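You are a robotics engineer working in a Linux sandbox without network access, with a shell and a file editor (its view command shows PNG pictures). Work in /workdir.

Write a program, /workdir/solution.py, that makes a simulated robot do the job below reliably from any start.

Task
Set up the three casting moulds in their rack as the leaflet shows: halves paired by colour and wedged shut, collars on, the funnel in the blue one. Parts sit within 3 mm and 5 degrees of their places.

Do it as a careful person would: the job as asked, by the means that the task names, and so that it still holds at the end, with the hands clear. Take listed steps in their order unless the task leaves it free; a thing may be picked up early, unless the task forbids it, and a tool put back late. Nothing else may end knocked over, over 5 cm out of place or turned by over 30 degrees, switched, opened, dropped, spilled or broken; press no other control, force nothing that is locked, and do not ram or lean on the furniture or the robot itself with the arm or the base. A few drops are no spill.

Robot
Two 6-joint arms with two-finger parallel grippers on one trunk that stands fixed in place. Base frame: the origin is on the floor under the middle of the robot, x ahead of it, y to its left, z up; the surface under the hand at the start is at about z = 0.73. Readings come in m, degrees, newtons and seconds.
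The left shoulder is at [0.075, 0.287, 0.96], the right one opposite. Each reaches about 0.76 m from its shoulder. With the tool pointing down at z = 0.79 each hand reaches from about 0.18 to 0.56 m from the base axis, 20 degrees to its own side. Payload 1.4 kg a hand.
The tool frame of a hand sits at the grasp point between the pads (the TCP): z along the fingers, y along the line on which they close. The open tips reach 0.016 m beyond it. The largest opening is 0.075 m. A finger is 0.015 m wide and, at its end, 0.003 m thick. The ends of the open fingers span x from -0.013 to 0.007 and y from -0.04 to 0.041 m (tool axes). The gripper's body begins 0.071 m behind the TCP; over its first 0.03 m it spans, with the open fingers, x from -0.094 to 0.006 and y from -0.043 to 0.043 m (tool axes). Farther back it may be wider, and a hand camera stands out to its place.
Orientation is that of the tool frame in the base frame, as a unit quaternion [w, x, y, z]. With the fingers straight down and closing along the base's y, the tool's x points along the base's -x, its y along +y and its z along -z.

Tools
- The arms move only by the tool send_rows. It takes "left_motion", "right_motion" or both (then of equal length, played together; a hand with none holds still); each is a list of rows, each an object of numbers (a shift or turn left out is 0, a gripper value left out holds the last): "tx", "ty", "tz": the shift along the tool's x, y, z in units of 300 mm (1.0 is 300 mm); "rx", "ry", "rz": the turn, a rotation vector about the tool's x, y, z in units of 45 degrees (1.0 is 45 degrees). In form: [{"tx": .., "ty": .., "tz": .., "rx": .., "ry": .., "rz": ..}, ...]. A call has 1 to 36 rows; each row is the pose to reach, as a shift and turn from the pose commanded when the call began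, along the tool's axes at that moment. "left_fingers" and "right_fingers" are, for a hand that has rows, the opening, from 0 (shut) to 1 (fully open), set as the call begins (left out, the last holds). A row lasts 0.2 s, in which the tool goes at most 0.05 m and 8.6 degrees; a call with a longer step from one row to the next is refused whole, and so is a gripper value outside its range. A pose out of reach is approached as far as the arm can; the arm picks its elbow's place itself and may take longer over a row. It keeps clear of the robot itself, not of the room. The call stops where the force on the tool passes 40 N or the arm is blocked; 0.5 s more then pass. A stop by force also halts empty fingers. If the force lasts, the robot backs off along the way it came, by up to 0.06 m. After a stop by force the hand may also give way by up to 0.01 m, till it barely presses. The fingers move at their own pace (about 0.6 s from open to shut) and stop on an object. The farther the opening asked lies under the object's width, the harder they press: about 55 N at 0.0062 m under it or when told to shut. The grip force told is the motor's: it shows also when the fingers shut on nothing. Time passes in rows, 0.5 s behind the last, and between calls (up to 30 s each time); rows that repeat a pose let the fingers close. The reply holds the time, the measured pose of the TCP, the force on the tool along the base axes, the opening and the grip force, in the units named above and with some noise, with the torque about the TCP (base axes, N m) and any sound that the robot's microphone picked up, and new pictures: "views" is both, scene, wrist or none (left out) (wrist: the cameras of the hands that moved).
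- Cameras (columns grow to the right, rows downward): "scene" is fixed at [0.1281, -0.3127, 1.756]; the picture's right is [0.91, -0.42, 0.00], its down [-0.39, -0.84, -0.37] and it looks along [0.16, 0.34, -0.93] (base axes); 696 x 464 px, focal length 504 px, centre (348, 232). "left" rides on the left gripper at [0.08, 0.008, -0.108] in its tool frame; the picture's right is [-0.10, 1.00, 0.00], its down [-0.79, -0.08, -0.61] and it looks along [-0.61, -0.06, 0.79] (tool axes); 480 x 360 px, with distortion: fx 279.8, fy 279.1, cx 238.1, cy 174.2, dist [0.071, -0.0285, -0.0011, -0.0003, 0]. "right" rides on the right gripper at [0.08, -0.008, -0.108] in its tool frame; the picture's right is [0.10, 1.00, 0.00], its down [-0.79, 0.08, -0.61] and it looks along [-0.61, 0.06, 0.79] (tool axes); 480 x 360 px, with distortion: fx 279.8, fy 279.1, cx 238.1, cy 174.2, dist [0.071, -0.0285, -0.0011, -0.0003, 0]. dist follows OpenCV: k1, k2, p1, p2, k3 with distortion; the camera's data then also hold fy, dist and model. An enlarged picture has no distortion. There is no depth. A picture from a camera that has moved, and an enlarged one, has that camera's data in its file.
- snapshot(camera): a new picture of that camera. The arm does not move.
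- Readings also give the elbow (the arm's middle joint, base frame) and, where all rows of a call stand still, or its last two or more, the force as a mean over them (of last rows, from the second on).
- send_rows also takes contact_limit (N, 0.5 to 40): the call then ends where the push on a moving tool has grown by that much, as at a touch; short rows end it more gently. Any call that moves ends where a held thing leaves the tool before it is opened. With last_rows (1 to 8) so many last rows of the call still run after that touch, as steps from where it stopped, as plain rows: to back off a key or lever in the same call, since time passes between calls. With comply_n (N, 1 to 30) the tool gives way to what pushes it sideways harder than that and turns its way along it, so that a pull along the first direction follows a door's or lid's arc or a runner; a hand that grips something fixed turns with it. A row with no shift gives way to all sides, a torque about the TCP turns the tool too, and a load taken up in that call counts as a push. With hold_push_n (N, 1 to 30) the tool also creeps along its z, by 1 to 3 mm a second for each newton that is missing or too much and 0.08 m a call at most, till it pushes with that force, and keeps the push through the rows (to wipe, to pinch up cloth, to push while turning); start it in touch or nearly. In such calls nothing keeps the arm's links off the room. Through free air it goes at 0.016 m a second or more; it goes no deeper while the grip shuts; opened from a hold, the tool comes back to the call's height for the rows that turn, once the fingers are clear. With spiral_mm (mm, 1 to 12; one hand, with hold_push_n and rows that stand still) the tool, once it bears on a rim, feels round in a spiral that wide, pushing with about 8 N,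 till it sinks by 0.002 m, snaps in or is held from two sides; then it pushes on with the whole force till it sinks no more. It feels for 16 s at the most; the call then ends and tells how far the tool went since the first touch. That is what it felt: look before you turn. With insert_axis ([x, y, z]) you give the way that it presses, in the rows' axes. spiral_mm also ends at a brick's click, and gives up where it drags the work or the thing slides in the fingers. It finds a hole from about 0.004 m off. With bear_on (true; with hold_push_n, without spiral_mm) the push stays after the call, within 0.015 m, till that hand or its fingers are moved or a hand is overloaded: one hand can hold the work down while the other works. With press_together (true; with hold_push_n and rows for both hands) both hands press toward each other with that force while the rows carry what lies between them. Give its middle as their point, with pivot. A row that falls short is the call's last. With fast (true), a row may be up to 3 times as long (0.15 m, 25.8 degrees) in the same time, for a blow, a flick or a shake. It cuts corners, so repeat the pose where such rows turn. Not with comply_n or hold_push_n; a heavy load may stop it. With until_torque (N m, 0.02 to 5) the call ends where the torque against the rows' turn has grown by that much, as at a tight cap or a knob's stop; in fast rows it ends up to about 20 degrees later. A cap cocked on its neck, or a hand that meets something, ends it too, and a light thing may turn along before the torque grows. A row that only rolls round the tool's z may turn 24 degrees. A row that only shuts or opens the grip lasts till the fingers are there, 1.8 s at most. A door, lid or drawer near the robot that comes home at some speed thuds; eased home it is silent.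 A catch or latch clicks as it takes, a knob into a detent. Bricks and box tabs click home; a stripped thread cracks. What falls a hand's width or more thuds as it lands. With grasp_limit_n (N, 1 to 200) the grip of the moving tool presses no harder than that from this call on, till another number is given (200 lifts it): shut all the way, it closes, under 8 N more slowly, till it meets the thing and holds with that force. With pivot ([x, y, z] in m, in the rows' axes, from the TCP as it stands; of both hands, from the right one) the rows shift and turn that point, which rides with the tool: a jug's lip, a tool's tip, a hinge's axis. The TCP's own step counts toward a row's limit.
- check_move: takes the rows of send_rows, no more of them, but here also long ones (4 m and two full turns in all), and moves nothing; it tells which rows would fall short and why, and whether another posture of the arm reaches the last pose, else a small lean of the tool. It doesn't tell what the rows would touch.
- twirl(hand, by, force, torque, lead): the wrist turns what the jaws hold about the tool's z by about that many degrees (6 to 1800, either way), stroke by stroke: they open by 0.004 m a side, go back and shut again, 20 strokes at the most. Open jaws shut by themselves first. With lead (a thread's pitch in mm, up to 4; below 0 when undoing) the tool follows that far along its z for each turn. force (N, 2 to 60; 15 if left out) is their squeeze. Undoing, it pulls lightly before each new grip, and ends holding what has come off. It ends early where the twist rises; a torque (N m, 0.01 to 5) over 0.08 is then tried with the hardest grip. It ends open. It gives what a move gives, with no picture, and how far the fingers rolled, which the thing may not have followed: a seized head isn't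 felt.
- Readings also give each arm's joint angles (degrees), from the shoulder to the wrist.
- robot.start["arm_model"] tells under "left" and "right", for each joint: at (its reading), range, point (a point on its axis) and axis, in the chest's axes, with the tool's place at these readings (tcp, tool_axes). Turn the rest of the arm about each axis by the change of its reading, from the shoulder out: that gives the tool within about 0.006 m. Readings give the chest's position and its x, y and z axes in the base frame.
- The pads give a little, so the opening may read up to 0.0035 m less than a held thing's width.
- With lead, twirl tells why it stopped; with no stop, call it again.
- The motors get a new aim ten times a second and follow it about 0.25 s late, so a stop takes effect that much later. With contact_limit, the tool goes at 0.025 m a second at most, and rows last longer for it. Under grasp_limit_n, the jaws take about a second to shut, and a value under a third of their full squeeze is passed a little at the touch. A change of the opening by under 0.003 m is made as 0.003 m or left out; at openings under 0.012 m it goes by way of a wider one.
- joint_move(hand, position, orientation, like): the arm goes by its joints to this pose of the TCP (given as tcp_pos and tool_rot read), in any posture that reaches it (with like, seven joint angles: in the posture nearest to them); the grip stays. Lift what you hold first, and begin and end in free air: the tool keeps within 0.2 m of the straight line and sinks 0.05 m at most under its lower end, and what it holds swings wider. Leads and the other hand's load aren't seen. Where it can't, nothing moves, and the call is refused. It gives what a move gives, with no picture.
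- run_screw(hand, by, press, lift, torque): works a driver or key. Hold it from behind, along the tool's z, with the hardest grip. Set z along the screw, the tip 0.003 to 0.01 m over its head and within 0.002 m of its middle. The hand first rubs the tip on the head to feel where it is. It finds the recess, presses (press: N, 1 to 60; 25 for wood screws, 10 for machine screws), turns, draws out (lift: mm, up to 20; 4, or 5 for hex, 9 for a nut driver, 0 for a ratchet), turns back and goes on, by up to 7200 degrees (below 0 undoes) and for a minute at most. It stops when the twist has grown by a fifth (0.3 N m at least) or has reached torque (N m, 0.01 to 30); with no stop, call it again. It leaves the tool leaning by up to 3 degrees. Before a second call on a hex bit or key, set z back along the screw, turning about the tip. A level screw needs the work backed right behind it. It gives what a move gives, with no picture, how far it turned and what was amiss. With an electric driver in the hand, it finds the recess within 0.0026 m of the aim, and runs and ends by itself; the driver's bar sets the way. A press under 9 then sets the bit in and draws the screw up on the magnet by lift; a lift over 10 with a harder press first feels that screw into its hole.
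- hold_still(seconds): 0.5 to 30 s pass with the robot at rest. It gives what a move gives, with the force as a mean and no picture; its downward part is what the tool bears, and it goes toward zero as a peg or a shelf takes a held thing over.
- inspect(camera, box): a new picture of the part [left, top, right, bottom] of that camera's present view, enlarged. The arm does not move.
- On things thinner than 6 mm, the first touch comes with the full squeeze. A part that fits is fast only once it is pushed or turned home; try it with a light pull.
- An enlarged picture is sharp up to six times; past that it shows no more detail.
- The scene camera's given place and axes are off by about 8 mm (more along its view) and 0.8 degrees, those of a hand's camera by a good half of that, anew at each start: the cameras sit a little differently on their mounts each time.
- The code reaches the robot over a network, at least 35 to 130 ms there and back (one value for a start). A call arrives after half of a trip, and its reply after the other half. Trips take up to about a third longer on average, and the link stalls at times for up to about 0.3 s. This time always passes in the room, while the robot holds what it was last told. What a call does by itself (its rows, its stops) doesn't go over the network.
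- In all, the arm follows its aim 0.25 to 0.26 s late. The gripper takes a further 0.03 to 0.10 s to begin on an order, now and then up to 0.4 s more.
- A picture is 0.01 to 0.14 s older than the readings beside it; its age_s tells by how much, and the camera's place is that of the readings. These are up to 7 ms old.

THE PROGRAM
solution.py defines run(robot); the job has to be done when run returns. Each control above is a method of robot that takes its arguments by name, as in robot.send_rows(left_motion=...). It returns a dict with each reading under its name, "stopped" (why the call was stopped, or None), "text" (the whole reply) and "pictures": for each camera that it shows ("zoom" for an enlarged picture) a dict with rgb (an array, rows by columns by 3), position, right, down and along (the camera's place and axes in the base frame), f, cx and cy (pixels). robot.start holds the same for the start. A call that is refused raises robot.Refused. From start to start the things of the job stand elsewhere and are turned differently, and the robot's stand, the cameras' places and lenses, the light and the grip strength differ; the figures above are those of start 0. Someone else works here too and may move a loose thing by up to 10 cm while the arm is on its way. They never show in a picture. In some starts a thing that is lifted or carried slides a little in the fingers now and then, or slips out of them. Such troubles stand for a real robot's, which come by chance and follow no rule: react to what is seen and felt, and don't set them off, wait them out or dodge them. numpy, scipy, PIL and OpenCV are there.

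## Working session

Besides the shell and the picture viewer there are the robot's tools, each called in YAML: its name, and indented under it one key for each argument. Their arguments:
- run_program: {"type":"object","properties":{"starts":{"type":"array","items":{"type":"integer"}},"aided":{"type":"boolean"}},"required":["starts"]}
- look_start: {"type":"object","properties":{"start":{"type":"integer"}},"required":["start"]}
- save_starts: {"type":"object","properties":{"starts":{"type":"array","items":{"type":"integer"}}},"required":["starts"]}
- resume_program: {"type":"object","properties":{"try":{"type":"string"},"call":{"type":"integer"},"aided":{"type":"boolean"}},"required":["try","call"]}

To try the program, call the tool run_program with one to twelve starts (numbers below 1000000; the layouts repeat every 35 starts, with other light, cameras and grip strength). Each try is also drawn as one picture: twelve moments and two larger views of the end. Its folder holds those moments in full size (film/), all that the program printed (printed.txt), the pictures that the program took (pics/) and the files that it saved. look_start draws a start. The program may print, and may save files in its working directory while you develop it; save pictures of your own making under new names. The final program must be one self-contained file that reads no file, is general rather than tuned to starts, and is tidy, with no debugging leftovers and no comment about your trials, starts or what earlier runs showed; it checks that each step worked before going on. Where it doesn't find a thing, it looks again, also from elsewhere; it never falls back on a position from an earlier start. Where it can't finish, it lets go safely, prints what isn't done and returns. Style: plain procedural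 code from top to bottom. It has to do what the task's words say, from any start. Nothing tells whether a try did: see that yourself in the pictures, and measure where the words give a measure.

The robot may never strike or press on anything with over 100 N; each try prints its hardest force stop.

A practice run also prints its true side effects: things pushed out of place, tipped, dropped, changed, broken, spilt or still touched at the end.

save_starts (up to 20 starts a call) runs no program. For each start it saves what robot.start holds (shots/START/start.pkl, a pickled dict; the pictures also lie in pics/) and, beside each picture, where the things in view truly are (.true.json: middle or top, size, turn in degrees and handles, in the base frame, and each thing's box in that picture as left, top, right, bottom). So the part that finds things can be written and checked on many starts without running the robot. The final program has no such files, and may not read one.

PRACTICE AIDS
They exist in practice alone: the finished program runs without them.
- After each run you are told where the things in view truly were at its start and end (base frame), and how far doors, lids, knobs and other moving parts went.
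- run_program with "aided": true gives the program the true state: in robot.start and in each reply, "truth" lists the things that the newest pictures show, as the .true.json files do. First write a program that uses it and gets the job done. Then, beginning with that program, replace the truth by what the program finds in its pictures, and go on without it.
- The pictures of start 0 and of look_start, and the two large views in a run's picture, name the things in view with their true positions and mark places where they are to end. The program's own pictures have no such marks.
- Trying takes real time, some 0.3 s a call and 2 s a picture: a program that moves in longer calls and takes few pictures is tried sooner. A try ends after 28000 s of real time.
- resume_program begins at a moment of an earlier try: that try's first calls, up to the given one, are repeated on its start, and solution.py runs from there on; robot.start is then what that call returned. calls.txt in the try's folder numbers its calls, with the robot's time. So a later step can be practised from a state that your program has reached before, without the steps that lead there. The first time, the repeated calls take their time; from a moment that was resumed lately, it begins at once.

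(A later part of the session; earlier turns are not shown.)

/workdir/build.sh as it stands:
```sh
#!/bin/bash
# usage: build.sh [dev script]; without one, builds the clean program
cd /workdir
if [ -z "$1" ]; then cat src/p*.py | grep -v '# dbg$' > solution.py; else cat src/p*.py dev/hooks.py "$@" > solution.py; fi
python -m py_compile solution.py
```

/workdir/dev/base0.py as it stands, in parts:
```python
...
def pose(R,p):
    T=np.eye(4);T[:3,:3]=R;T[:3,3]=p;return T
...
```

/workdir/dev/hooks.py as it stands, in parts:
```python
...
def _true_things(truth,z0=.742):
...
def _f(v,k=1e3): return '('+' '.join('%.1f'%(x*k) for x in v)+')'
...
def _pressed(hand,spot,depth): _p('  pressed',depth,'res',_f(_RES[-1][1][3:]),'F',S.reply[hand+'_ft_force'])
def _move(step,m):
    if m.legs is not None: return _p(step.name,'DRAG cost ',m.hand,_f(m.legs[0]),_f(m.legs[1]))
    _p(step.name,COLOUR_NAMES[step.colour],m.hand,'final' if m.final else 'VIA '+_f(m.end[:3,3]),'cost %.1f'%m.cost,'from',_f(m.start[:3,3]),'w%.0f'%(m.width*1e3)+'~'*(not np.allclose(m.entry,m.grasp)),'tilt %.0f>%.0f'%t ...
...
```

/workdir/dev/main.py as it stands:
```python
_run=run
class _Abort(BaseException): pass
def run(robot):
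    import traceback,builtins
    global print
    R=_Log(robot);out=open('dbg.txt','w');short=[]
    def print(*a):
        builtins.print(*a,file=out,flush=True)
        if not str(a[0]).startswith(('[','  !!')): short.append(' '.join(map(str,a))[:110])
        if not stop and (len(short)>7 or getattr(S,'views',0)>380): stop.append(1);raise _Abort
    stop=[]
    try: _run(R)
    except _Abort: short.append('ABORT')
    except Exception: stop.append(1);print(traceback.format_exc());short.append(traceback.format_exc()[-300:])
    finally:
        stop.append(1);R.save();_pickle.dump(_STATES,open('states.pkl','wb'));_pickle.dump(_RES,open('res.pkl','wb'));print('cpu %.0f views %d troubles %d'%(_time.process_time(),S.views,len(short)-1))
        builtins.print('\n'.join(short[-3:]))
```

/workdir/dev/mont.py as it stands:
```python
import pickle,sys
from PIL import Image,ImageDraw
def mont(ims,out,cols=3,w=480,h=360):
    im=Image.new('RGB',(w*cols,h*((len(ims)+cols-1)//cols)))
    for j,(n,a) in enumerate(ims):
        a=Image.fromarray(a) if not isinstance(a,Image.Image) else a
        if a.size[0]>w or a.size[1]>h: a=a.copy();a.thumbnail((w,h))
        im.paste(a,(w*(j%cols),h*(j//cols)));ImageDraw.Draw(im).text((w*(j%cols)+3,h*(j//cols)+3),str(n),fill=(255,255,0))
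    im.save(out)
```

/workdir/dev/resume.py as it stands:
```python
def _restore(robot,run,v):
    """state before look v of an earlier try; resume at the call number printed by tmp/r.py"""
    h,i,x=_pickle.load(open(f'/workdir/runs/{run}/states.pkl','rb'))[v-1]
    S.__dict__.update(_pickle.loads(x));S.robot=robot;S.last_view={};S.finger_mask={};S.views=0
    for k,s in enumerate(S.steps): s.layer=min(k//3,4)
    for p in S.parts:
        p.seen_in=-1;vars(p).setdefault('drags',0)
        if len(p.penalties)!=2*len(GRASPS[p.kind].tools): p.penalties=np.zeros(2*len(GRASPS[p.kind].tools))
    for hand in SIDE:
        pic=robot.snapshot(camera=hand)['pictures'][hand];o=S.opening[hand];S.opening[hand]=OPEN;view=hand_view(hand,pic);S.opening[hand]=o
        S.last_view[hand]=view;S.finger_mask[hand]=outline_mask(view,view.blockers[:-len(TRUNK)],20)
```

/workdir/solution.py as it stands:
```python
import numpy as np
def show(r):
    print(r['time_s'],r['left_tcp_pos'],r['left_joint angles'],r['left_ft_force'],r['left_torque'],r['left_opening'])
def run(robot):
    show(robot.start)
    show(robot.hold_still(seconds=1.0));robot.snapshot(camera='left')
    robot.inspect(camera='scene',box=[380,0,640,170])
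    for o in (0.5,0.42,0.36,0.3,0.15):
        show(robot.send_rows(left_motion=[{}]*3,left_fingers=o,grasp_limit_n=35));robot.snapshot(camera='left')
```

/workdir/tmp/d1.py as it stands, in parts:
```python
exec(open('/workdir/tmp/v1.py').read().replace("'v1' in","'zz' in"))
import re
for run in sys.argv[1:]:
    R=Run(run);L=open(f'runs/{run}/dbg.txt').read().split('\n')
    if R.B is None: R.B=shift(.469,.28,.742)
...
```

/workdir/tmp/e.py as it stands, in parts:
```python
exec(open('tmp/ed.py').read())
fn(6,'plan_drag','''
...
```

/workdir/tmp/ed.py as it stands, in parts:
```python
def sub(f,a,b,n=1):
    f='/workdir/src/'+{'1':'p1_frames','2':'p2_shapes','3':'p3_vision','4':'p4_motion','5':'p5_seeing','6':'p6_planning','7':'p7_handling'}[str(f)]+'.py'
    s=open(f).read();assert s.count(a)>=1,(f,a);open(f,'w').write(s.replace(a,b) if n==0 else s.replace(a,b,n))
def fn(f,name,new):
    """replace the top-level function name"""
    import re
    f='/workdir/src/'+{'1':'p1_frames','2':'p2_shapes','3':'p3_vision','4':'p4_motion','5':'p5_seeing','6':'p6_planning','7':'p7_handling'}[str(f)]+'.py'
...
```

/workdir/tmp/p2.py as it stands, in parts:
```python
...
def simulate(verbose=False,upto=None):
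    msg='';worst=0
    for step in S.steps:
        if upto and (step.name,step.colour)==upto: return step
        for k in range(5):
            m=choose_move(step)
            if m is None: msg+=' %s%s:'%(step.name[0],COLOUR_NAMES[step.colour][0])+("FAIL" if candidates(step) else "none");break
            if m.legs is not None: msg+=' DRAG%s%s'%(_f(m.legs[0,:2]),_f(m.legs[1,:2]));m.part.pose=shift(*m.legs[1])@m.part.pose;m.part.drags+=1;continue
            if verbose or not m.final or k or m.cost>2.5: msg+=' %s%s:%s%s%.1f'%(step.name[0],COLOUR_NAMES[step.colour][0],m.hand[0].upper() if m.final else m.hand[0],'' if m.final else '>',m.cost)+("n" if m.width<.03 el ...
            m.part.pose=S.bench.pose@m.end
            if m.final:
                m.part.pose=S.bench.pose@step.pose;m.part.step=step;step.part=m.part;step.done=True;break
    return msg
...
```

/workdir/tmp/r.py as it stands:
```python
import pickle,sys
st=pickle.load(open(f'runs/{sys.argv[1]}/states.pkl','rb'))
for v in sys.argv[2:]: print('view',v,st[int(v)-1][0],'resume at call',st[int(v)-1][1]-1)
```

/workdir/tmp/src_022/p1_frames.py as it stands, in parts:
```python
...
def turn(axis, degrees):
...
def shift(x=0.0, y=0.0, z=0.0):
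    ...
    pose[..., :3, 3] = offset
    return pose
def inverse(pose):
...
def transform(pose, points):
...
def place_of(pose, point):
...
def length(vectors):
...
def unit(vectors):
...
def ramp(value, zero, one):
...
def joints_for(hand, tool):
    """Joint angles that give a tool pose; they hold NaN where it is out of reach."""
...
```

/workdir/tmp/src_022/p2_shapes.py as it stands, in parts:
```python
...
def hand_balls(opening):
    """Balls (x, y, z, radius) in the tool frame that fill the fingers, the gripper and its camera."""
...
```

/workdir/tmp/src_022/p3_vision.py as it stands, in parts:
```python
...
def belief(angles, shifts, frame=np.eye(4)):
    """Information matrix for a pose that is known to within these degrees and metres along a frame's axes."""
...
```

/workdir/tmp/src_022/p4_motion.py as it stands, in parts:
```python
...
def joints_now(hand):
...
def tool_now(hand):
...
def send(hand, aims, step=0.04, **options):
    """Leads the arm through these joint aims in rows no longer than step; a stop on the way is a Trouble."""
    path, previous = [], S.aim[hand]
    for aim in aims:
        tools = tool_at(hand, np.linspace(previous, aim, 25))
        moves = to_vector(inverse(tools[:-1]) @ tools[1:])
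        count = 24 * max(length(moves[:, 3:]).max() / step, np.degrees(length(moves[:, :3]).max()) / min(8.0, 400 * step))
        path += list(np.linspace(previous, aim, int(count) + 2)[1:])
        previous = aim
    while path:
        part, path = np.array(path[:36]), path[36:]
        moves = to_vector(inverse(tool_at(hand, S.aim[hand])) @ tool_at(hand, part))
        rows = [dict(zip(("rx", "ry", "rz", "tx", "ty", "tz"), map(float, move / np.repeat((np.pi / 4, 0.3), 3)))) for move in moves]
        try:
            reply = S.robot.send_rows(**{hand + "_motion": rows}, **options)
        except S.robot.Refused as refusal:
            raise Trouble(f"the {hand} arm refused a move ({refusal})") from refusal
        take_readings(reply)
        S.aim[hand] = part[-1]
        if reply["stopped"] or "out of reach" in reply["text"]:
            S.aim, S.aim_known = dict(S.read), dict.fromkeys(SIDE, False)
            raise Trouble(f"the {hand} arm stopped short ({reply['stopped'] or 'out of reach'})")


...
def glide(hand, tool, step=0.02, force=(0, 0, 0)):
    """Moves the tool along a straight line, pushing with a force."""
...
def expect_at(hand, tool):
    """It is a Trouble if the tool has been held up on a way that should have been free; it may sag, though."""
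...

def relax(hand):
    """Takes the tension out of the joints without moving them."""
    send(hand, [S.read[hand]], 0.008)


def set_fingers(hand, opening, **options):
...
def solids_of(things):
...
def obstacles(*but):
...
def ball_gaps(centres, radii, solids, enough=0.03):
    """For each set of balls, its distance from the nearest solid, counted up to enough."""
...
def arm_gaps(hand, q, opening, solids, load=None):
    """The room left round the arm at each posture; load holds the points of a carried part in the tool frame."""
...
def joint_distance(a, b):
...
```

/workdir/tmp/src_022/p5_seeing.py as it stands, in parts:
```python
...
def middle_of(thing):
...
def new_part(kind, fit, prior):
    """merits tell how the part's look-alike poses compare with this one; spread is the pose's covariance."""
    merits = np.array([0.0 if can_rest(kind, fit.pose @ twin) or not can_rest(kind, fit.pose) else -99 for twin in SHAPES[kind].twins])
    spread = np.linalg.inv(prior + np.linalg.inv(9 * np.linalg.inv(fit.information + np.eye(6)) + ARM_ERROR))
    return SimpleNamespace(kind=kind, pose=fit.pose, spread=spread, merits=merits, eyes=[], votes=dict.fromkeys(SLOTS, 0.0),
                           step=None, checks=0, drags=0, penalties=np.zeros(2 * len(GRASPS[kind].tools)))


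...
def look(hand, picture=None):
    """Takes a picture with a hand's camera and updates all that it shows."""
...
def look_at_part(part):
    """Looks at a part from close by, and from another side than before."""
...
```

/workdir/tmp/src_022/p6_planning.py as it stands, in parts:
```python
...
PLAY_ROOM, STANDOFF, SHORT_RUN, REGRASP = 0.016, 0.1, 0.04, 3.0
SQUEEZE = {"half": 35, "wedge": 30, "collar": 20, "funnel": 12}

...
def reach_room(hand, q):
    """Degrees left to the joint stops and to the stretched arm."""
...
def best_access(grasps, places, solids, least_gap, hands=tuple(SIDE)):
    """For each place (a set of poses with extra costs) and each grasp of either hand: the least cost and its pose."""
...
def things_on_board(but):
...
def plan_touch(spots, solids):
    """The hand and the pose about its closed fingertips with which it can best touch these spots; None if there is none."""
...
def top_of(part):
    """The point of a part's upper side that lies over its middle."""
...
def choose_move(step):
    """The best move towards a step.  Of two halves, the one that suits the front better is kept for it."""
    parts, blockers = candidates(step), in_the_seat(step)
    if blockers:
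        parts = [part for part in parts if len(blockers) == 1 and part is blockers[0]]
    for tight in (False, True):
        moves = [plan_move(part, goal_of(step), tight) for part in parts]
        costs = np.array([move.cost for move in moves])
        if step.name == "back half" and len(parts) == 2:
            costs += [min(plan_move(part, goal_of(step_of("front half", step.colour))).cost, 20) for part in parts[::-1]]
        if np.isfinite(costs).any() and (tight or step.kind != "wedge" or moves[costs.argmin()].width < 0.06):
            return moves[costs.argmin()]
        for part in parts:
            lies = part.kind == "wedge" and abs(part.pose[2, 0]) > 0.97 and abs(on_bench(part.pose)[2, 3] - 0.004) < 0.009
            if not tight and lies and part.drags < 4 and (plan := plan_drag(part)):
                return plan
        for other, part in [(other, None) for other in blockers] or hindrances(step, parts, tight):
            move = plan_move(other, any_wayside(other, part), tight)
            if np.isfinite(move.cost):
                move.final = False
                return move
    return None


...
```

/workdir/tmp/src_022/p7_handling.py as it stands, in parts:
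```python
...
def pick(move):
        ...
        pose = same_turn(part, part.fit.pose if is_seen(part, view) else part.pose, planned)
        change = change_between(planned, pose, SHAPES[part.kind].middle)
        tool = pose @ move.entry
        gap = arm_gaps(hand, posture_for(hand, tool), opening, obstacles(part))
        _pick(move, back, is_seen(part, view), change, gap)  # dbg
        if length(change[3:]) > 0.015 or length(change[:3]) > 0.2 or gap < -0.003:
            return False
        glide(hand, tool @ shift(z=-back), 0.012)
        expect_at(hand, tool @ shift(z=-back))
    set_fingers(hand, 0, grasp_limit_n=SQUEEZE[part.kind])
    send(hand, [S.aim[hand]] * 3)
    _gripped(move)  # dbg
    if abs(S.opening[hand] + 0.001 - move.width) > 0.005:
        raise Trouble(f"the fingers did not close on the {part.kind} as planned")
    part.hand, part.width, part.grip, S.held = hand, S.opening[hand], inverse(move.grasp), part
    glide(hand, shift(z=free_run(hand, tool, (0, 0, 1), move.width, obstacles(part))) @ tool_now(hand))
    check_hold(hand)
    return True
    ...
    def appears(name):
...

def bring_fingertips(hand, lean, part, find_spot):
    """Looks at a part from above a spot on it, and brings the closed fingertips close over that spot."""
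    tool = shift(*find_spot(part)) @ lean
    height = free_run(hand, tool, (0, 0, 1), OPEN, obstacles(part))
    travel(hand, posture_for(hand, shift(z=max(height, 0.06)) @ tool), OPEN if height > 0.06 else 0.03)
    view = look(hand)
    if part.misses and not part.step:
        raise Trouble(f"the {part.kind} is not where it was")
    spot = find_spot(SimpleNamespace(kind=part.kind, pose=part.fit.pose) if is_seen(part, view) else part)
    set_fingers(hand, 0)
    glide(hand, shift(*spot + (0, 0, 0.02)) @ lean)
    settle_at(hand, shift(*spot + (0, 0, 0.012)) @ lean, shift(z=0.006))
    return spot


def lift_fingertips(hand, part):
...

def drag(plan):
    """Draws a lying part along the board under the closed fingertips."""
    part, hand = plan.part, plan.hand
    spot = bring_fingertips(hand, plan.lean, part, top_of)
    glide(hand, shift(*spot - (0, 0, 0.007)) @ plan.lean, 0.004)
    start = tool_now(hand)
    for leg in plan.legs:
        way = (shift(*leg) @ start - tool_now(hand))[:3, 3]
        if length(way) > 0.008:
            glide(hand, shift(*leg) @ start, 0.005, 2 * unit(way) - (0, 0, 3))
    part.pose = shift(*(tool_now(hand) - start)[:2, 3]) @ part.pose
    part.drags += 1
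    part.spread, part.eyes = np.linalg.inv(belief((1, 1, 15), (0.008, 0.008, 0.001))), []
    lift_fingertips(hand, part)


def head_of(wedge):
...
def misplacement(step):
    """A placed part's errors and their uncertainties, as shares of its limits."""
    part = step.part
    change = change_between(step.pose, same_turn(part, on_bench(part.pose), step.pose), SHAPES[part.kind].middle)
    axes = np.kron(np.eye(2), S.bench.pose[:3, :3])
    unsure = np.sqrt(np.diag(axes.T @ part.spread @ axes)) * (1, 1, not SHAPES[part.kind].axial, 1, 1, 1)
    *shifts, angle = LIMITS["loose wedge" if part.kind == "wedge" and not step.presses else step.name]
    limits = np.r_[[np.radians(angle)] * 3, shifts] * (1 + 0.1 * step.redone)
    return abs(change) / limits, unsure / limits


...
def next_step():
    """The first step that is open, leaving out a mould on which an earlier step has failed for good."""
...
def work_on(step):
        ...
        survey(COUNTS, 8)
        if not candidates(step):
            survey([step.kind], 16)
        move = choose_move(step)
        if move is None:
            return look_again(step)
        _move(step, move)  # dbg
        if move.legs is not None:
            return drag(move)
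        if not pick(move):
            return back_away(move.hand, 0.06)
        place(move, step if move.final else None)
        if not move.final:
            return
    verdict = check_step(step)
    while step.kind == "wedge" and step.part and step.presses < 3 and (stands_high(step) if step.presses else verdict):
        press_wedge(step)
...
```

```bash
cd /workdir && cat > tmp/e1.py <<'EOF'
exec(open('tmp/ed.py').read())
sub(4,'''        count = 24 * max(length(moves[:, 3:]).max() / step, np.degrees(length(moves[:, :3]).max()) / min(8.0, 400 * step))
''','''        count = max(24 * length(moves[:, 3:]).max() / step, 24 * np.degrees(length(moves[:, :3]).max()) / min(8.0, 400 * step),
                    abs(aim - previous)[1:3].max() / max(200 * step, 1.5))
''')
sub(4,'''def relax(hand):''','''def come_to_rest(hand):
    """Waits until the arm has stopped swinging."""
    for _ in range(4):
        before = tool_now(hand)
        send(hand, [S.aim[hand]])
        if length((tool_now(hand) - before)[:3, 3]) < 0.0007:
            return


def relax(hand):''')
sub(7,'''        expect_at(hand, tool @ shift(z=-back))
    set_fingers(hand, 0, grasp''','''        come_to_rest(hand)
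        expect_at(hand, tool @ shift(z=-back))
    if length((tool_now(hand) - tool)[:3, 3]) > 0.004:
        glide(hand, tool, 0.004)
        come_to_rest(hand)
    set_fingers(hand, 0, grasp''')
fn(7,'drag','''
def drag(plan):
    """Draws a lying part along the board under the closed fingertips, renewing their pressure as it goes."""
    part, hand = plan.part, plan.hand
    spot = bring_fingertips(hand, plan.lean, part, top_of)
    glide(hand, shift(*spot - (0, 0, 0.005)) @ plan.lean, 0.004)
    start = tool_now(hand)
    for first, last in zip((np.zeros(3), plan.legs[0]), plan.legs):
        for way in np.linspace(first, last, 1 + int(np.ceil(length(last - first) / 0.015)))[1:]:
            rise = (tool_now(hand) - start)[2, 3]
            glide(hand, shift(*way + (0, 0, rise)) @ start, 0.005, 4 * unit(last - first) - (0, 0, 7))
            _pressed(hand, spot, rise * 1e3)  # dbg
    part.pose = shift(*(tool_now(hand) - start)[:2, 3]) @ part.pose
    part.spread, part.eyes = np.linalg.inv(belief((1, 1, 15), (0.008, 0.008, 0.001))), []
    lift_fingertips(hand, part)
''')
sub(6,'part.drags < 4','step.tries < 7')
sub(5,' drags=0,','')
EOF
python tmp/e1.py && cat > tmp/res_main.py <<'EOF'
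def _run(robot):
    _restore(robot,'022_start17',120);look('left')
    step=next_step();move=choose_move(step);_move(step,move);drag(move)
    w=move.part
    for i in range(2):
        look_at_part(w);print([(_f(place_of(inverse(shift(.369,0,.742)),t.centre)),t.yaw) for t in _true_things(robot.truth) if t.kind=='wedge'])
EOF
./build.sh dev/resume.py dev/main.py tmp/res_main.py; python tmp/r.py 022_start17 120
```

```text
view 120 left resume at call 365
```

resume_program:
  try: "022_start17"
  call: 365
  aided: true

```text
start 17: the program ran to its end; ended at 667 s after 25 calls; force stops 0; side effects: none; picture: runs/024_start17/film.png
truly, at the start (base frame, m): blue-striped mould half middle [0.471, 0.275, 0.784], turned 126.0 degrees; blue-striped mould half middle [0.339, -0.096, 0.784], turned 0.0 degrees; wooden wedge middle [0.206, 0.255, 0.777], turned -90.0 degrees; pouring collar middle [0.353, 0.567, 0.755], turned -148.0 degrees; green-striped mould half middle [0.427, 0.453, 0.784], turned -100.0 degrees; green-striped mould half middle [0.467, 0.091, 0.784], turned -73.0 degrees; wooden wedge middle [0.248, 0.236, 0.746], turned -1.0 degrees; pouring collar middle [0.276, 0.431, 0.755], turned -42.0 degrees; yellow-striped mould half middle [0.258, 0.303, 0.784], turned -174.0 degrees; yellow-striped mould half middle [0.388, -0.164, 0.784], turned -164.0 degrees; wooden wedge middle [0.206, 0.105, 0.777], turned -90.0 degrees; pouring collar middle [0.341, -0.019, 0.755], turned 11.0 degrees; slip funnel middle [0.29, -0.208, 0.772], turned 174.0 degrees; casting rack middle [0.369, 0.18, 0.777], turned -90.0 degrees; casting mould board middle [0.325, 0.18, 0.748], turned -90.0 degrees; casting mould leaflet middle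 [0.643, 0.088, 0.863], turned -90.0 degrees
truly, at the end (base frame, m): blue-striped mould half middle [0.388, 0.281, 0.804], turned -90.0 degrees; blue-striped mould half middle [0.363, 0.281, 0.804], turned 90.0 degrees; wooden wedge middle [0.338, 0.18, 0.799], turned -90.0 degrees; green-striped mould half middle [0.363, 0.179, 0.804], turned 90.0 degrees; green-striped mould half middle [0.388, 0.18, 0.804], turned -90.0 degrees; wooden wedge middle [0.248, 0.238, 0.746], turned -1.0 degrees; pouring collar middle [0.276, 0.431, 0.755], turned -42.0 degrees; yellow-striped mould half middle [0.388, 0.081, 0.804], turned -90.0 degrees; yellow-striped mould half middle [0.362, 0.08, 0.804], turned 90.0 degrees; wooden wedge middle [0.338, 0.28, 0.8], turned -90.0 degrees; slip funnel middle [0.29, -0.208, 0.772], turned 174.0 degrees; casting rack middle [0.369, 0.18, 0.777], turned -90.0 degrees; casting mould board middle [0.325, 0.18, 0.748], turned -90.0 degrees
cpu 11 views 5 troubles -1
```

```bash
cd /workdir && cat runs/024_start17/dbg.txt
```

```text
[3 v1] wedge DRAG cost  left (0.0 0.0 0.0) (0.0 100.0 0.0)
[10 v2]   pressed 0.0 res (-2.3 -0.7 -0.3) F [0.6, -1.4, 0.1]
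[11 v2]   pressed -0.3267704645248948 res (-3.8 0.2 -2.2) F [0.6, -1.2, 0.7]
[12 v2]   pressed -2.500780263913205 res (-3.6 -0.7 -2.1) F [-2.5, -1.0, 1.1]
[13 v2]   pressed -4.559139898143938 res (-3.4 1.1 -2.6) F [-2.0, -1.6, 0.2]
[14 v2]   pressed -7.192993896158462 res (-1.8 1.6 -2.2) F [-2.0, -1.6, -0.3]
[15 v2]   pressed -9.35091363170104 res (-1.3 1.4 -2.5) F [-0.7, -2.2, 1.3]
[16 v2]   pressed -11.86813019092292 res (-1.2 -3.2 -0.4) F [-2.5, -2.6, 2.7]
[('(-31.0 180.0 57.0)', -90.0), ('(-121.0 238.0 4.0)', -1.0), ('(-31.0 280.0 58.0)', -90.0)]
[('(-31.0 180.0 57.0)', -90.0), ('(-121.0 238.0 4.0)', -1.0), ('(-31.0 280.0 58.0)', -90.0)]
cpu 11 views 5 troubles -1
```

```bash
cd /workdir && cat > tmp/res_main.py <<'EOF'
def _run(robot):
    _restore(robot,'022_start17',120);look('left')
    step=next_step();plan=choose_move(step);_move(step,plan)
    part,hand=plan.part,plan.hand
    def tr():
        robot.snapshot(camera='scene');print('[',[(_f(place_of(inverse(shift(.369,0.18,.742)),t.centre)),t.yaw) for t in _true_things(robot.truth) if t.kind=='wedge' and t.tilt>30])
    print('[lean',plan.lean.round(2))
    spot=bring_fingertips(hand,plan.lean,part,top_of)
    glide(hand,shift(*spot-(0,0,0.007))@plan.lean,0.004);_pressed(hand,spot,0);tr()
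    for y in (0.01,0.02,0.03):
        glide(hand,shift(*spot+(0,y,-0.007-0.16*y))@plan.lean,0.003);_pressed(hand,spot,y);tr()
    glide(hand,shift(*spot+(0,0.03,0.02))@plan.lean,0.01)
    lift_fingertips(hand,part);tr();look_at_part(part);tr()
EOF
./build.sh dev/resume.py dev/main.py tmp/res_main.py
```

```text
(no output)
```

resume_program:
  try: "022_start17"
  call: 365
  aided: true

```text
start 17: the program ran to its end; ended at 661 s after 26 calls; force stops 0; side effects: none; picture: runs/025_start17/film.png
truly, at the start (base frame, m): blue-striped mould half middle [0.471, 0.275, 0.784], turned 126.0 degrees; blue-striped mould half middle [0.339, -0.096, 0.784], turned 0.0 degrees; wooden wedge middle [0.206, 0.255, 0.777], turned -90.0 degrees; pouring collar middle [0.353, 0.567, 0.755], turned -148.0 degrees; green-striped mould half middle [0.427, 0.453, 0.784], turned -100.0 degrees; green-striped mould half middle [0.467, 0.091, 0.784], turned -73.0 degrees; wooden wedge middle [0.248, 0.236, 0.746], turned -1.0 degrees; pouring collar middle [0.276, 0.431, 0.755], turned -42.0 degrees; yellow-striped mould half middle [0.258, 0.303, 0.784], turned -174.0 degrees; yellow-striped mould half middle [0.388, -0.164, 0.784], turned -164.0 degrees; wooden wedge middle [0.206, 0.105, 0.777], turned -90.0 degrees; pouring collar middle [0.341, -0.019, 0.755], turned 11.0 degrees; slip funnel middle [0.29, -0.208, 0.772], turned 174.0 degrees; casting rack middle [0.369, 0.18, 0.777], turned -90.0 degrees; casting mould board middle [0.325, 0.18, 0.748], turned -90.0 degrees; casting mould leaflet middle [0.643, 0.088, 0.863], turned -90.0 degrees
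truly, at the end (base frame, m): blue-striped mould half middle [0.388, 0.281, 0.804], turned -90.0 degrees; blue-striped mould half middle [0.363, 0.281, 0.804], turned 90.0 degrees; wooden wedge middle [0.338, 0.18, 0.799], turned -90.0 degrees; pouring collar middle [0.353, 0.567, 0.755], turned -148.0 degrees; green-striped mould half middle [0.363, 0.179, 0.804], turned 90.0 degrees; green-striped mould half middle [0.388, 0.18, 0.804], turned -90.0 degrees; wooden wedge middle [0.249, 0.245, 0.746], turned -1.0 degrees; pouring collar middle [0.276, 0.431, 0.755], turned -42.0 degrees; yellow-striped mould half middle [0.362, 0.08, 0.804], turned 90.0 degrees; wooden wedge middle [0.338, 0.28, 0.8], turned -90.0 degrees; slip funnel middle [0.29, -0.208, 0.772], turned 174.0 degrees; casting mould board middle [0.325, 0.18, 0.748], turned -90.0 degrees; casting rack middle [0.369, 0.18, 0.777], turned -90.0 degrees; casting mould leaflet middle [0.643, 0.088, 0.863], turned -90.0 degrees
cpu 9 views 4 troubles -1
```

```bash
cd /workdir && cat runs/025_start17/dbg.txt
```

```text
[3 v1] wedge DRAG cost  left (0.0 0.0 0.0) (0.0 100.0 0.0)
[lean [[-0.26 -0.97  0.    0.  ]
 [-0.97  0.26  0.    0.  ]
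 [-0.    0.   -1.    0.02]
 [ 0.    0.    0.    1.  ]]
[9 v2]   pressed 0 res (0.4 -0.5 7.2) F [-1.2, 2.6, 16.9]
[ [('(-121.0 55.0 4.0)', -1.0)]
[11 v2]   pressed 0.01 res (0.5 -8.3 8.4) F [-2.0, -0.1, 13.2]
[ [('(-121.0 55.0 4.0)', -1.0)]
[13 v2]   pressed 0.02 res (0.6 -16.5 9.7) F [-0.5, -2.4, 13.6]
[ [('(-121.0 55.0 4.0)', -1.0)]
[15 v2]   pressed 0.03 res (1.0 -20.4 11.1) F [-1.4, -3.1, 12.6]
[ [('(-120.0 60.0 4.0)', -1.0)]
[ [('(-120.0 65.0 4.0)', -1.0)]
[ [('(-120.0 65.0 4.0)', -1.0)]
cpu 9 views 4 troubles -1
```

```bash
cd /workdir && cat > tmp/e1.py <<'EOF'
exec(open('tmp/ed.py').read())
fn(6,'plan_drag','''
def plan_drag(part):
    """A way of two legs along which the fingertips can draw a lying wedge to where there is room to take it, or None.
    No leg may lead towards the thin end, as the fingertips would slide down the slope."""
    cell, cells = 0.01, np.indices((25, 25)).reshape(2, -1).T - 12
    ways = np.c_[cells * cell, np.zeros(len(cells))]
    outline = transform(part.pose, [(-0.004, y, z) for y in np.linspace(-0.02, 0.02, 5) for z in np.linspace(0, 0.07, 8)])
    outline[:, 2] = middle_of(part)[2] + 0.004
    gaps = ball_gaps(outline + ways[:, None], 0.0, things_on_board(part))
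    x, y, _ = transform(inverse(S.bench.pose), middle_of(part) + ways).T
    free = (gaps > np.minimum(0.007, gaps[len(gaps) // 2] + 0.2 * length(ways)) - 0.002) & (abs(y) < BOARD[3] - 0.03)
    free &= (x > BOARD[0] + 0.03) & (x < BOARD[1] - 0.03) & (unit(ways) @ part.pose[:3, 2] > -0.2)
    ends = np.flatnonzero(free & (cells % 2 == 0).all(1) & (length(ways) > 0.015))
    if not len(ends):
        return None
    grasps, solids = GRASPS[part.kind], obstacles(part)
    costs = best_access(grasps, [SimpleNamespace(poses=shift(*ways[[i]].T) @ part.pose, costs=0.0) for i in ends], solids, 0.003)[0]
    costs = np.sort(costs + np.tile(grasps.costs, 2), 1)[:, :6].clip(max=6).mean(1) + 8 * length(ways[ends])
    for end in ends[costs.argsort()][:min(12, (costs < 6).sum())]:
        parts = np.linspace(0, 1, 20)[:, None, None]
        passed = np.rint(np.concatenate([cells * parts, cells + (cells[end] - cells) * parts])).astype(int)
        fine = free[(passed + 12) @ (25, 1)].all(0) & (unit(ways[end] - ways) @ part.pose[:3, 2] > -0.2)
        detours = np.where(fine, length(cells) + length(cells[end] - cells), np.inf)
        legs = ways[[detours.argmin(), end]]
        touch = fine.any() and plan_touch(top_of(part) + np.vstack([np.zeros(3), legs]), solids)
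        if touch:
            return SimpleNamespace(part=part, hand=touch[0], lean=touch[1], legs=legs)
    return None
''')
EOF
python tmp/e1.py; ./build.sh dev/main.py; sed -i 's/m.part.drags+=1;/step.tries+=1;/' tmp/p2.py; head -20 dev/lib.py; nproc; for s in 16 17 25 34 23 "16,180" "17,180" "34,180"; do python tmp/p2.py $s & done; wait
```

```text
import pickle,json,sys,time,glob,os
from PIL import Image,ImageDraw
for _f in sorted(glob.glob('/workdir/src/p*.py')): exec(compile(open(_f).read(),_f,'exec'))
exec(open('/workdir/dev/mont.py').read())
np.set_printoptions(precision=4,suppress=True,linewidth=200)
def start(s): return pickle.load(open(f'/workdir/shots/{s}/start.pkl','rb'))
def truth_of(s):
    t={}
    for c in ('scene','left','right'):
        for x in json.load(open(f'/workdir/shots/{s%35}/pics/000_{c}.true.json'))['things']: t[(x['name'],tuple(x['centre']))]=x
    return list(t.values())
def pic_pose(p):
    T=shift(*p['position']);T[:3,:3]=Rotation.from_matrix(np.c_[p['right'],p['down'],p['along']]).as_matrix();return T
def overlay(view,items,sc=2,crop=None):
    im=cv2.resize((255*(np.clip(view.smooth,0,255)/255)**.75).astype(np.uint8),None,fx=sc,fy=sc,interpolation=cv2.INTER_CUBIC)
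    for k,(form,pose) in enumerate(items):
        for u in edges_in_view(view,form,pose,view.blockers).pixels:
            cv2.circle(im,(int((u[0]+.5)*sc*8-4),int((u[1]+.5)*sc*8-4)),8,[(255,0,255),(0,255,255),(255,0,0)][k%3],-1,cv2.LINE_AA,3)
    if crop: im=im[crop[1]*sc:crop[3]*sc,crop[0]*sc:crop[2]*sc]
    return im
2
17 n13  fg:l>4.0 fg:L1.0 wg:l>7.3 wg:L1.9 wy:FAIL t79
16 n13  DRAG(-20.0 100.0)(-20.0 60.0) wy:l>15.9T wy:r>9.6 wy:L2.2 t88
16 180 n13  DRAG(0.0 0.0)(0.0 80.0) wy:l>15.3T wy:r>8.6 wy:L2.2 t88
23 n13  fb:l>4.0 fb:L1.0 wy:l>20.2e~T wy:R7.3 t92
17 180 n13  fg:l>4.0 fg:L1.0 wg:l>7.3 wg:L1.9 DRAG(0.0 0.0)(0.0 60.0) wy:l>14.2T wy:r>7.9 wy:L2.2 t112
34 n13  bb:L2.7n DRAG(-40.0 20.0)(-40.0 20.0) wy:l>17.5T wy:l>8.0 wy:L1.9 t112
34 180 n13  bb:L2.7n DRAG(0.0 0.0)(0.0 20.0) wy:l>17.8eT wy:l>7.5 wy:L1.9 t122
25 n13  DRAG(30.0 -30.0)(0.0 -100.0) wg:r>14.3T wg:L8.2 wy:l>0.9collar DRAG(-10.0 50.0)(-20.0 80.0) wy:l>15.0T wy:R7.6 t140
```

```bash
cd /workdir && cat > tmp/e1.py <<'EOF'
exec(open('tmp/ed.py').read())
fn(6,'plan_touch','''
def plan_touch(spots, solids, leans=ANY_LEAN, opening=0.0):
    """The hand and the pose about its fingertips with which it can best touch these spots; None if there is none."""
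    options = []
    for hand in SIDE:
        q = joints_for(hand, shift(z=np.array([-0.004, 0.03, 0.06]))[:, None, None] @ shift(*np.transpose(spots))[:, None] @ leans)
        room = reach_room(hand, q).min((0, 1))
        gaps = arm_gaps(hand, np.nan_to_num(q), opening, solids).min((0, 1))
        costs = ramp(room, 14, 2) + 3 * ramp(gaps, 0.006, 0) - 4 * leans[:, 2, 2] ** 2 + 0.002 * joint_distance(q[2, 0], joints_now(hand))
        options += [(costs[i], hand, leans[i]) for i in np.flatnonzero((room > 2) & (gaps > 0.001))]
    return min(options, key=lambda option: option[0])[1:] if options else None
''')
sub(6,'''SQUEEZE = {''','''TIPS_DOWN = turn("y", np.arange(-30, 31, 10)) @ DOWN @ shift(*-np.array(FINGERTIP))
ANY_LEAN = (turn("z", np.arange(0, 360, 15))[:, None, None] @ turn("x", (-15, 0, 15))[:, None] @ TIPS_DOWN).reshape(-1, 4, 4)
PUSH_OPENING, PUSH_GAP = 0.022, 0.012
SQUEEZE = {''')
fn(6,'plan_drag','''
def behind(wedge):
    """The point from which the fingertips push a lying wedge by its thick end."""
    return np.r_[place_of(wedge.pose, (-0.009, 0, 0.07 + PUSH_GAP))[:2], S.bench.pose[2, 3] + 0.012]


def plan_push(wedge, way, solids):
    """The hand and its pose to push a lying wedge along a way with the fingertips spread; None if there is none."""
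    spot, balls = behind(wedge), hand_balls(PUSH_OPENING)
    yaw = np.degrees(np.arctan2(wedge.pose[1, 2], wedge.pose[0, 2]))
    leans = (turn("z", (yaw, yaw + 180))[:, None] @ TIPS_DOWN).reshape(-1, 4, 4)
    gaps = ball_gaps(transform(shift(*spot - (0, 0, 0.005)) @ leans, balls[:, :3]), balls[:, 3], solids_of([wedge]))
    return plan_touch(spot + np.outer((0, 0.5, 1), way), solids, leans[gaps > 0.003], PUSH_OPENING)


def plan_slide(wedge):
    """A way to slide a lying wedge to where there is room to take it, or None.  The fingertips draw it along two
    legs by its top; towards its thin end they would slip down the slope, so that way they push it instead."""
    cell, cells = 0.01, np.indices((25, 25)).reshape(2, -1).T - 12
    ways, uphill = np.c_[cells * cell, np.zeros(len(cells))], wedge.pose[:3, 2]
    outline = transform(wedge.pose, [(-0.004, y, z) for y in np.linspace(-0.02, 0.02, 5) for z in np.linspace(0, 0.07, 8)])
    outline[:, 2] = middle_of(wedge)[2] + 0.004
    gaps = ball_gaps(outline + ways[:, None], 0.0, things_on_board(wedge))
    x, y, _ = transform(inverse(S.bench.pose), middle_of(wedge) + ways).T
    free = (gaps > np.minimum(0.007, gaps[len(gaps) // 2] + 0.2 * length(ways)) - 0.002) & (abs(y) < BOARD[3] - 0.03)
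    free &= (x > BOARD[0] + 0.03) & (x < BOARD[1] - 0.03)
    drawn, pushed = unit(ways) @ uphill > -0.2, unit(ways) @ uphill < -0.96
    ends = np.flatnonzero(free & (drawn | pushed) & (cells % 2 == 0).all(1) & (length(ways) > 0.025))
    if not len(ends):
        return None
    grasps, solids = GRASPS["wedge"], obstacles(wedge)
    costs = best_access(grasps, [SimpleNamespace(poses=shift(*ways[[i]].T) @ wedge.pose, costs=0.0) for i in ends], solids, 0.003)[0]
    costs = np.sort(costs + np.tile(grasps.costs, 2), 1)[:, :6].clip(max=6).mean(1) + 8 * length(ways[ends])
    for end in ends[costs.argsort()][:min(12, (costs < 6).sum())]:
        shares = np.linspace(0, 1, 20)[:, None, None]
        passed = np.rint(np.concatenate([cells * shares, cells + (cells[end] - cells) * shares])).astype(int)
        clear = free[(passed + 12) @ (25, 1)].all(0)
        if pushed[end]:
            legs = ways[[end, end]] + 0.7 * PUSH_GAP * unit(ways[end])
            touch = clear[end] and plan_push(wedge, legs[1], solids)
        else:
            clear &= drawn & (unit(ways[end] - ways) @ uphill > -0.2)
            legs = ways[[np.where(clear, length(ways) + length(ways[end] - ways), np.inf).argmin(), end]]
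            touch = clear.any() and plan_touch(top_of(wedge) + np.vstack([np.zeros(3), legs]), solids)
        if touch:
            return SimpleNamespace(part=wedge, hand=touch[0], lean=touch[1], legs=legs, pushed=pushed[end], way=ways[end])
    return None
''')
sub(6,'plan_drag(part)','plan_slide(part)')
sub(7,'def bring_fingertips(hand, lean, part, find_spot):','def bring_fingertips(hand, lean, part, find_spot, opening=0.0):')
sub(7,'and brings the closed fingertips close over that spot','and brings the fingertips close over that spot')
sub(7,'''    set_fingers(hand, 0)
    glide(hand, shift(*spot + (0, 0, 0.02)) @ lean)''','''    set_fingers(hand, opening)
    glide(hand, shift(*spot + (0, 0, 0.02)) @ lean)''')
fn(7,'drag','''
def slide(plan):
    """Slides a lying wedge along the board.  Fingertips that draw it renew their pressure as they go."""
    wedge, hand = plan.part, plan.hand
    spot = bring_fingertips(hand, plan.lean, wedge, *((behind, PUSH_OPENING) if plan.pushed else (top_of, 0.0)))
    glide(hand, shift(*spot - (0, 0, 0.005)) @ plan.lean, 0.004)
    start = tool_now(hand)
    for first, last in zip((np.zeros(3), plan.legs[0]), plan.legs):
        for way in np.linspace(first, last, 1 + int(np.ceil(length(last - first) / 0.015)))[1:]:
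            if plan.pushed:
                glide(hand, shift(*spot + way - (0, 0, 0.005)) @ plan.lean, 0.005)
                expect_at(hand, shift(*spot + way - (0, 0, 0.005)) @ plan.lean)
            else:
                rise = (tool_now(hand) - start)[2, 3]
                glide(hand, shift(*way + (0, 0, rise)) @ start, 0.005, 4 * unit(last - first) - (0, 0, 7))
            _pressed(hand, spot, (tool_now(hand) - start)[2, 3] * 1e3)  # dbg
    wedge.pose = shift(*plan.way) @ wedge.pose
    wedge.spread, wedge.eyes = np.linalg.inv(belief((1, 1, 15), (0.008, 0.008, 0.001))), []
    lift_fingertips(hand, wedge)
''')
sub(7,'return drag(move)','return slide(move)')
EOF
python tmp/e1.py; sed -i "s/'DRAG cost ',m.hand/'DRAG cost ','push' if m.pushed else 'draw',m.hand/" dev/main.py; sed -i "s/msg+=' DRAG%s%s'%(/msg+=(' PUSH' if m.pushed else ' DRAG')+'%s%s'%(/; s/shift(\*m.legs\[1\])@m.part.pose/shift(*m.way)@m.part.pose/" tmp/p2.py; for s in 17 16 ; do python tmp/p2.py $s & done; wait; for s in 34 25 ; do python tmp/p2.py $s & done; wait
```

```text
16 n13  DRAG(-20.0 60.0)(-20.0 60.0) wy:l>15.9T wy:r>9.6 wy:L2.2 t22
17 n13  fg:l>4.0 fg:L1.0 wg:l>7.3 wg:L1.9 PUSH(0.0 108.4)(0.0 108.4) wy:l>14.3T wy:r>8.6 wy:L2.2 t28
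34 n13  bb:L2.7n DRAG(-40.0 20.0)(-40.0 20.0) wy:l>17.5T wy:l>8.0 wy:L1.9 t35
25 n13  DRAG(30.0 -30.0)(0.0 -100.0) wg:r>14.3T wg:L8.2 wy:l>0.9collar DRAG(-20.0 80.0)(-20.0 80.0) wy:l>15.0T wy:R7.6 t58
```

```bash
cd /workdir && for r in runs/02[12]_*; do echo $r $(grep 'CHECK funnel' $r/dbg.txt | tail -1 | cut -d']' -f2-) '|' $(grep 'CHECK collar b' $r/dbg.txt | tail -1 | cut -d' ' -f8-); done; grep -A12 'funnel blue' runs/022_start25/dbg.txt | tail -14; grep -A12 'funnel blue' runs/022_start17/dbg.txt | tail -14
```

```text
runs/021_start1 |
runs/021_start14 CHECK funnel b (0.2 -0.4 -0.2) (-0.1 -0.1 0.0) e0.15 u0.43 s0.82 n113 TRUE (-0.5 -1.0 -0.0) 0 | (-0.2 0.1 0.5) (0.2 0.1 0.0) e0.15 u0.83 s0.76 n26 TRUE (0.5 -0.0 -0.0) 0
runs/021_start16 CHECK funnel b (-0.1 -0.5 -0.2) (0.1 0.1 0.0) e0.19 u0.58 s0.72 n145 TRUE (-0.5 0.0 -0.0) 0 | (-0.1 0.0 0.5) (0.3 -0.1 -0.0) e0.16 u0.68 s0.60 n45 TRUE (-0.5 0.0 -0.0) 0
runs/021_start23 CHECK funnel b (-0.1 0.8 0.7) (0.1 -0.1 -0.0) e0.32 u0.50 s0.89 n62 TRUE (0.5 -0.0 -0.0) 0 | (0.0 0.5 0.4) (0.0 -0.1 -0.0) e0.15 u0.83 s0.72 n35 TRUE (0.5 -0.0 -0.0) 0
runs/021_start24 CHECK funnel b (1.3 1.2 -0.1) (0.2 0.2 0.0) e0.51 u0.45 s0.72 n147 TRUE (0.5 -0.0 -0.0) 0 | (0.0 0.4 0.3) (-0.2 0.1 -0.0) e0.12 u0.83 s0.81 n36 TRUE (0.5 -0.0 -0.0) 0
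runs/021_start8 CHECK funnel b (0.4 0.4 0.9) (-0.2 1.1 0.0) e0.25 u0.52 s0.59 n127 TRUE (0.5 1.0 -0.0) 0 | (0.1 0.3 0.9) (0.3 0.3 0.0) e0.30 u0.72 s0.54 n52 TRUE (-0.5 -0.0 -0.0) 0
runs/022_start10 CHECK funnel b (-0.3 0.3 0.6) (0.3 -0.0 0.0) e0.17 u0.52 s0.68 n57 TRUE (-0.5 -0.0 -0.0) 0 | (-0.5 -0.2 0.5) (-0.3 0.2 0.0) e0.17 u0.57 s0.77 n34 TRUE (-0.5 -0.0 -0.0) 0
runs/022_start17 CHECK funnel b (1.5 2.0 0.1) (0.1 0.3 -0.0) e0.80 u0.32 s0.74 n92 TRUE (1.5 2.0 -0.0) 0 | (0.5 0.8 0.7) (0.0 0.1 -0.0) e0.27 u0.67 s0.55 n41 TRUE (0.5 1.0 -0.0) 0
runs/022_start18 CHECK funnel b (-0.1 0.1 -0.7) (0.5 0.4 0.0) e0.19 u0.89 s0.50 n165 TRUE (-1.6 -0.3 -0.0) 0 | (-0.5 0.0 0.2) (0.0 0.3 0.0) e0.17 u0.83 s0.69 n37 TRUE (-0.8 -1.0 -0.0) 0
runs/022_start25 CHECK funnel b (0.7 1.9 0.7) (0.1 -0.1 -0.0) e0.76 u0.26 s0.75 n157 TRUE (0.5 2.0 -0.0) 0 | (0.2 1.4 0.6) (-0.2 0.1 0.0) e0.45 u0.65 s0.54 n37 TRUE (0.5 1.0 -0.0) 0
runs/022_start26 |
runs/022_start28 CHECK funnel b (0.2 -0.8 0.6) (0.5 0.4 -0.0) e0.34 u0.77 s0.63 n126 TRUE (-0.5 -1.0 -0.0) 0 | (-0.4 -0.1 0.4) (0.4 0.2 0.0) e0.15 u0.83 s0.67 n34 TRUE (-0.5 -0.0 -0.0) 0
runs/022_start34 CHECK funnel b (0.8 -0.2 0.3) (0.3 0.0 -0.0) e0.33 u0.60 s0.66 n147 TRUE (-0.5 -1.0 -0.0) 0 | (1.1 0.1 0.8) (-0.2 0.8 0.0) e0.38 u0.61 s0.72 n34 TRUE (0.5 -0.0 -0.0) 0
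runs/022_start6 CHECK funnel b (-0.1 -0.4 0.2) (-0.0 -0.2 -0.0) e0.16 u0.60 s0.70 n168 TRUE (0.5 -1.0 -0.0) 0 | (-0.0 -0.7 0.5) (-0.2 0.1 0.0) e0.25 u0.67 s0.60 n46 TRUE (0.5 -1.0 -0.0) 0
[578 v187] funnel blue right final cost 1.0 from (-21.7 -377.4 1.0) w56 tilt 42>42
[580 v188]   pick 0.035 seen 0.78 (-1.0 -1.3 -3.6) 0.4deg gap 30.0
[582 v189]   pick 0.0 seen 0.76 (-0.8 -1.2 -1.9) 0.3deg gap 30.0
[585 v189]   grip 54.0 of 56.0, 16N res (-1.2 1.0 -0.3)
[593 v192]   lined 0.2deg (-1.2 1.8 -0.2) res (-0.7 -0.3 1.7) held 0.69 n178 bench
[595 v193]   lined 0.3deg (-0.6 -1.0 -2.9) res (0.6 0.7 2.3) held 0.69 n178 bench
[598 v194]   lowered 0.1deg (0.0 0.1 -0.7) res (-0.2 -0.1 1.7) F [-0.2, -0.3, 2.9] held 0.73
[603 v195]   CHECK funnel b (0.5 1.4 0.8) (-0.1 0.1 -0.0) e0.55 u0.62 s0.80 n163 TRUE (0.5 2.0 -0.0) 0
[605 v196]   CHECK funnel b (0.6 1.6 0.9) (-0.0 0.0 -0.0) e0.63 u0.49 s0.79 n160 TRUE (0.5 2.0 -0.0) 0
[607 v197]   CHECK funnel b (0.7 1.7 0.9) (0.0 0.1 0.0) e0.67 u0.40 s0.77 n153 TRUE (0.5 2.0 -0.0) 0
[609 v198]   CHECK funnel b (0.7 1.8 0.9) (0.0 0.0 -0.0) e0.70 u0.34 s0.76 n152 TRUE (0.5 2.0 -0.0) 0
[609 v198]   CHECK collar b (0.3 1.1 0.5) (0.1 0.1 -0.0) e0.37 u0.83 s0.55 n49 TRUE (0.5 1.0 -0.0) 0
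[611 v199]   CHECK collar b (0.3 1.3 0.6) (-0.2 0.2 -0.0) e0.44 u0.70 s0.91 n37 TRUE (0.5 1.0 -0.0) 0
[676 v217] funnel blue left final cost 0.5 from (-80.2 -391.6 1.5) w56 tilt 30>30
[678 v218]   pick 0.035 seen 0.68 (1.6 1.2 2.0) 0.5deg gap 18.0
[680 v219]   pick 0.0 seen 0.68 (1.2 2.0 2.3) 0.6deg gap 17.8
[683 v219]   grip 55.4 of 56.0, 12N res (-1.6 0.6 -0.9)
[691 v222]   lined 0.4deg (2.4 -0.6 0.6) res (-0.4 0.3 -1.0) held 0.62 n173 bench
[693 v223]   lined 0.3deg (0.7 -0.8 1.0) res (-0.7 0.1 -1.3) held 0.64 n173 bench
[696 v224]   lowered 0.3deg (-0.6 -0.8 -0.1) res (1.6 0.1 1.9) F [-1.2, 0.7, 2.5] held 0.61
[701 v225]   CHECK funnel b (0.5 1.2 0.5) (0.1 0.4 0.0) e0.48 u0.68 s0.66 n129 TRUE (1.5 2.0 -0.0) 0
[701 v225]   CHECK back half y (0.3 0.6 1.0) (-0.5 -0.3 -0.7) e0.25 u0.83 s0.78 n85 TRUE (0.0 1.0 -0.5) 0
[703 v226]   CHECK back half y (-0.7 0.9 1.0) (-0.2 -0.5 -0.8) e0.29 u0.59 s0.55 n87 TRUE (0.0 1.0 -0.5) 0
[703 v226]   CHECK front half y (-0.5 -0.6 1.6) (-1.1 -1.0 0.7) e0.40 u0.52 s0.70 n94 TRUE (-1.0 0.0 -0.5) 0
[703 v226]   CHECK collar b (0.1 0.8 0.5) (0.2 0.0 0.0) e0.26 u0.83 UNSEEN m0 TRUE (0.5 -100.0 -0.0) 0
[705 v227]   CHECK collar b (0.5 0.8 0.7) (0.0 0.1 -0.0) e0.27 u0.67 s0.55 n41 TRUE (0.5 1.0 -0.0) 0
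```

```bash
cd /workdir && cat > tmp/e1.py <<'EOF'
exec(open('tmp/ed.py').read())
sub(7,'''    hole = place_of(appears("collar"), (0, 0, 0.026)) if step.name == "funnel" else \\
        np.mean([place_of(appears(name), (0.014, 0, 0.085)) for name in ("back half", "front half")], 0)
    return shift(*(hole - seat[:3, 3])[:2]) @ seat
''','''    if step.name == "collar":
        hole = np.mean([place_of(appears(name), (0.014, 0, 0.085)) for name in ("back half", "front half")], 0)
        return shift(*0.85 * (hole - seat[:3, 3])[:2]) @ seat
    return shift(*0.4 * (place_of(appears("collar"), (0, 0, 0.026)) - seat[:3, 3])[:2]) @ seat
''')
sub(7,'''    *shifts, angle = LIMITS[''','''    if SHAPES[part.kind].axial:
        change[3:5] = length(change[3:5])
    *shifts, angle = LIMITS[''')
EOF
python tmp/e1.py; cat > tmp/f1.py <<'EOF'
exec(open('tmp/v1.py').read().replace("'v1' in","'zz' in"))
for run,v in (('022_start26',94),('021_start1',None),('022_start18',None)):
    L=open(f'runs/{run}/dbg.txt').read().split('\n')
    import re
    for l in L:
        if ' half ' in l and 'cost' in l and float(re.findall(r'cost ([\d.]+)',l)[0])>6: print(run,l)
EOF
python tmp/f1.py
```

```text
022_start26 [65 v28] back half blue right VIA (-100.0 70.0 0.0) cost 9.6 from (87.9 125.1 0.2) w28 tilt 60>60
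022_start26 [270 v94] front half green left VIA (-160.0 240.0 0.0) cost 16.1 from (87.3 309.7 -1.3) w28~ tilt 72>72
022_start26 [291 v101] front half green left VIA (-160.0 240.0 0.0) cost 15.9 from (85.7 310.9 -0.5) w28~ tilt 72>72
022_start26 [302 v103] front half green left VIA (-160.0 240.0 0.0) cost 16.7 from (88.4 310.7 -1.4) w28~ tilt 72>72
022_start26 [308 v104] front half green left VIA (-160.0 240.0 0.0) cost 17.2 from (89.2 310.2 -1.5) w28~ tilt 72>72
022_start26 [323 v108] front half green left VIA (-160.0 240.0 0.0) cost 15.9 from (85.6 309.5 -0.3) w28~ tilt 72>72
021_start1 [118 v40] front half blue left VIA (-160.0 180.0 0.0) cost 9.6 from (47.2 337.0 -0.9) w28 tilt 66>66
021_start1 [126 v43] front half blue left VIA (-160.0 180.0 0.0) cost 10.1 from (47.5 339.6 -1.1) w28 tilt 66>66
021_start1 [211 v70] front half yellow left VIA (-160.0 180.0 0.0) cost 7.8 from (-9.4 290.3 -0.9) w28 tilt 54>54
021_start1 [219 v73] front half yellow left VIA (-160.0 180.0 0.0) cost 7.7 from (-11.8 288.6 -0.9) w28 tilt 48>48
021_start1 [226 v76] front half yellow left VIA (-160.0 180.0 0.0) cost 7.7 from (-12.1 288.0 -1.0) w28 tilt 54>54
022_start18 [158 v65] back half green right VIA (-160.0 190.0 0.0) cost 9.5 from (142.2 -324.5 1.3) w58 tilt 18>72
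022_start18 [318 v117] front half green left VIA (40.0 -320.0 0.0) cost 14.8 from (21.6 359.5 -0.3) w58~ tilt 72>72
```

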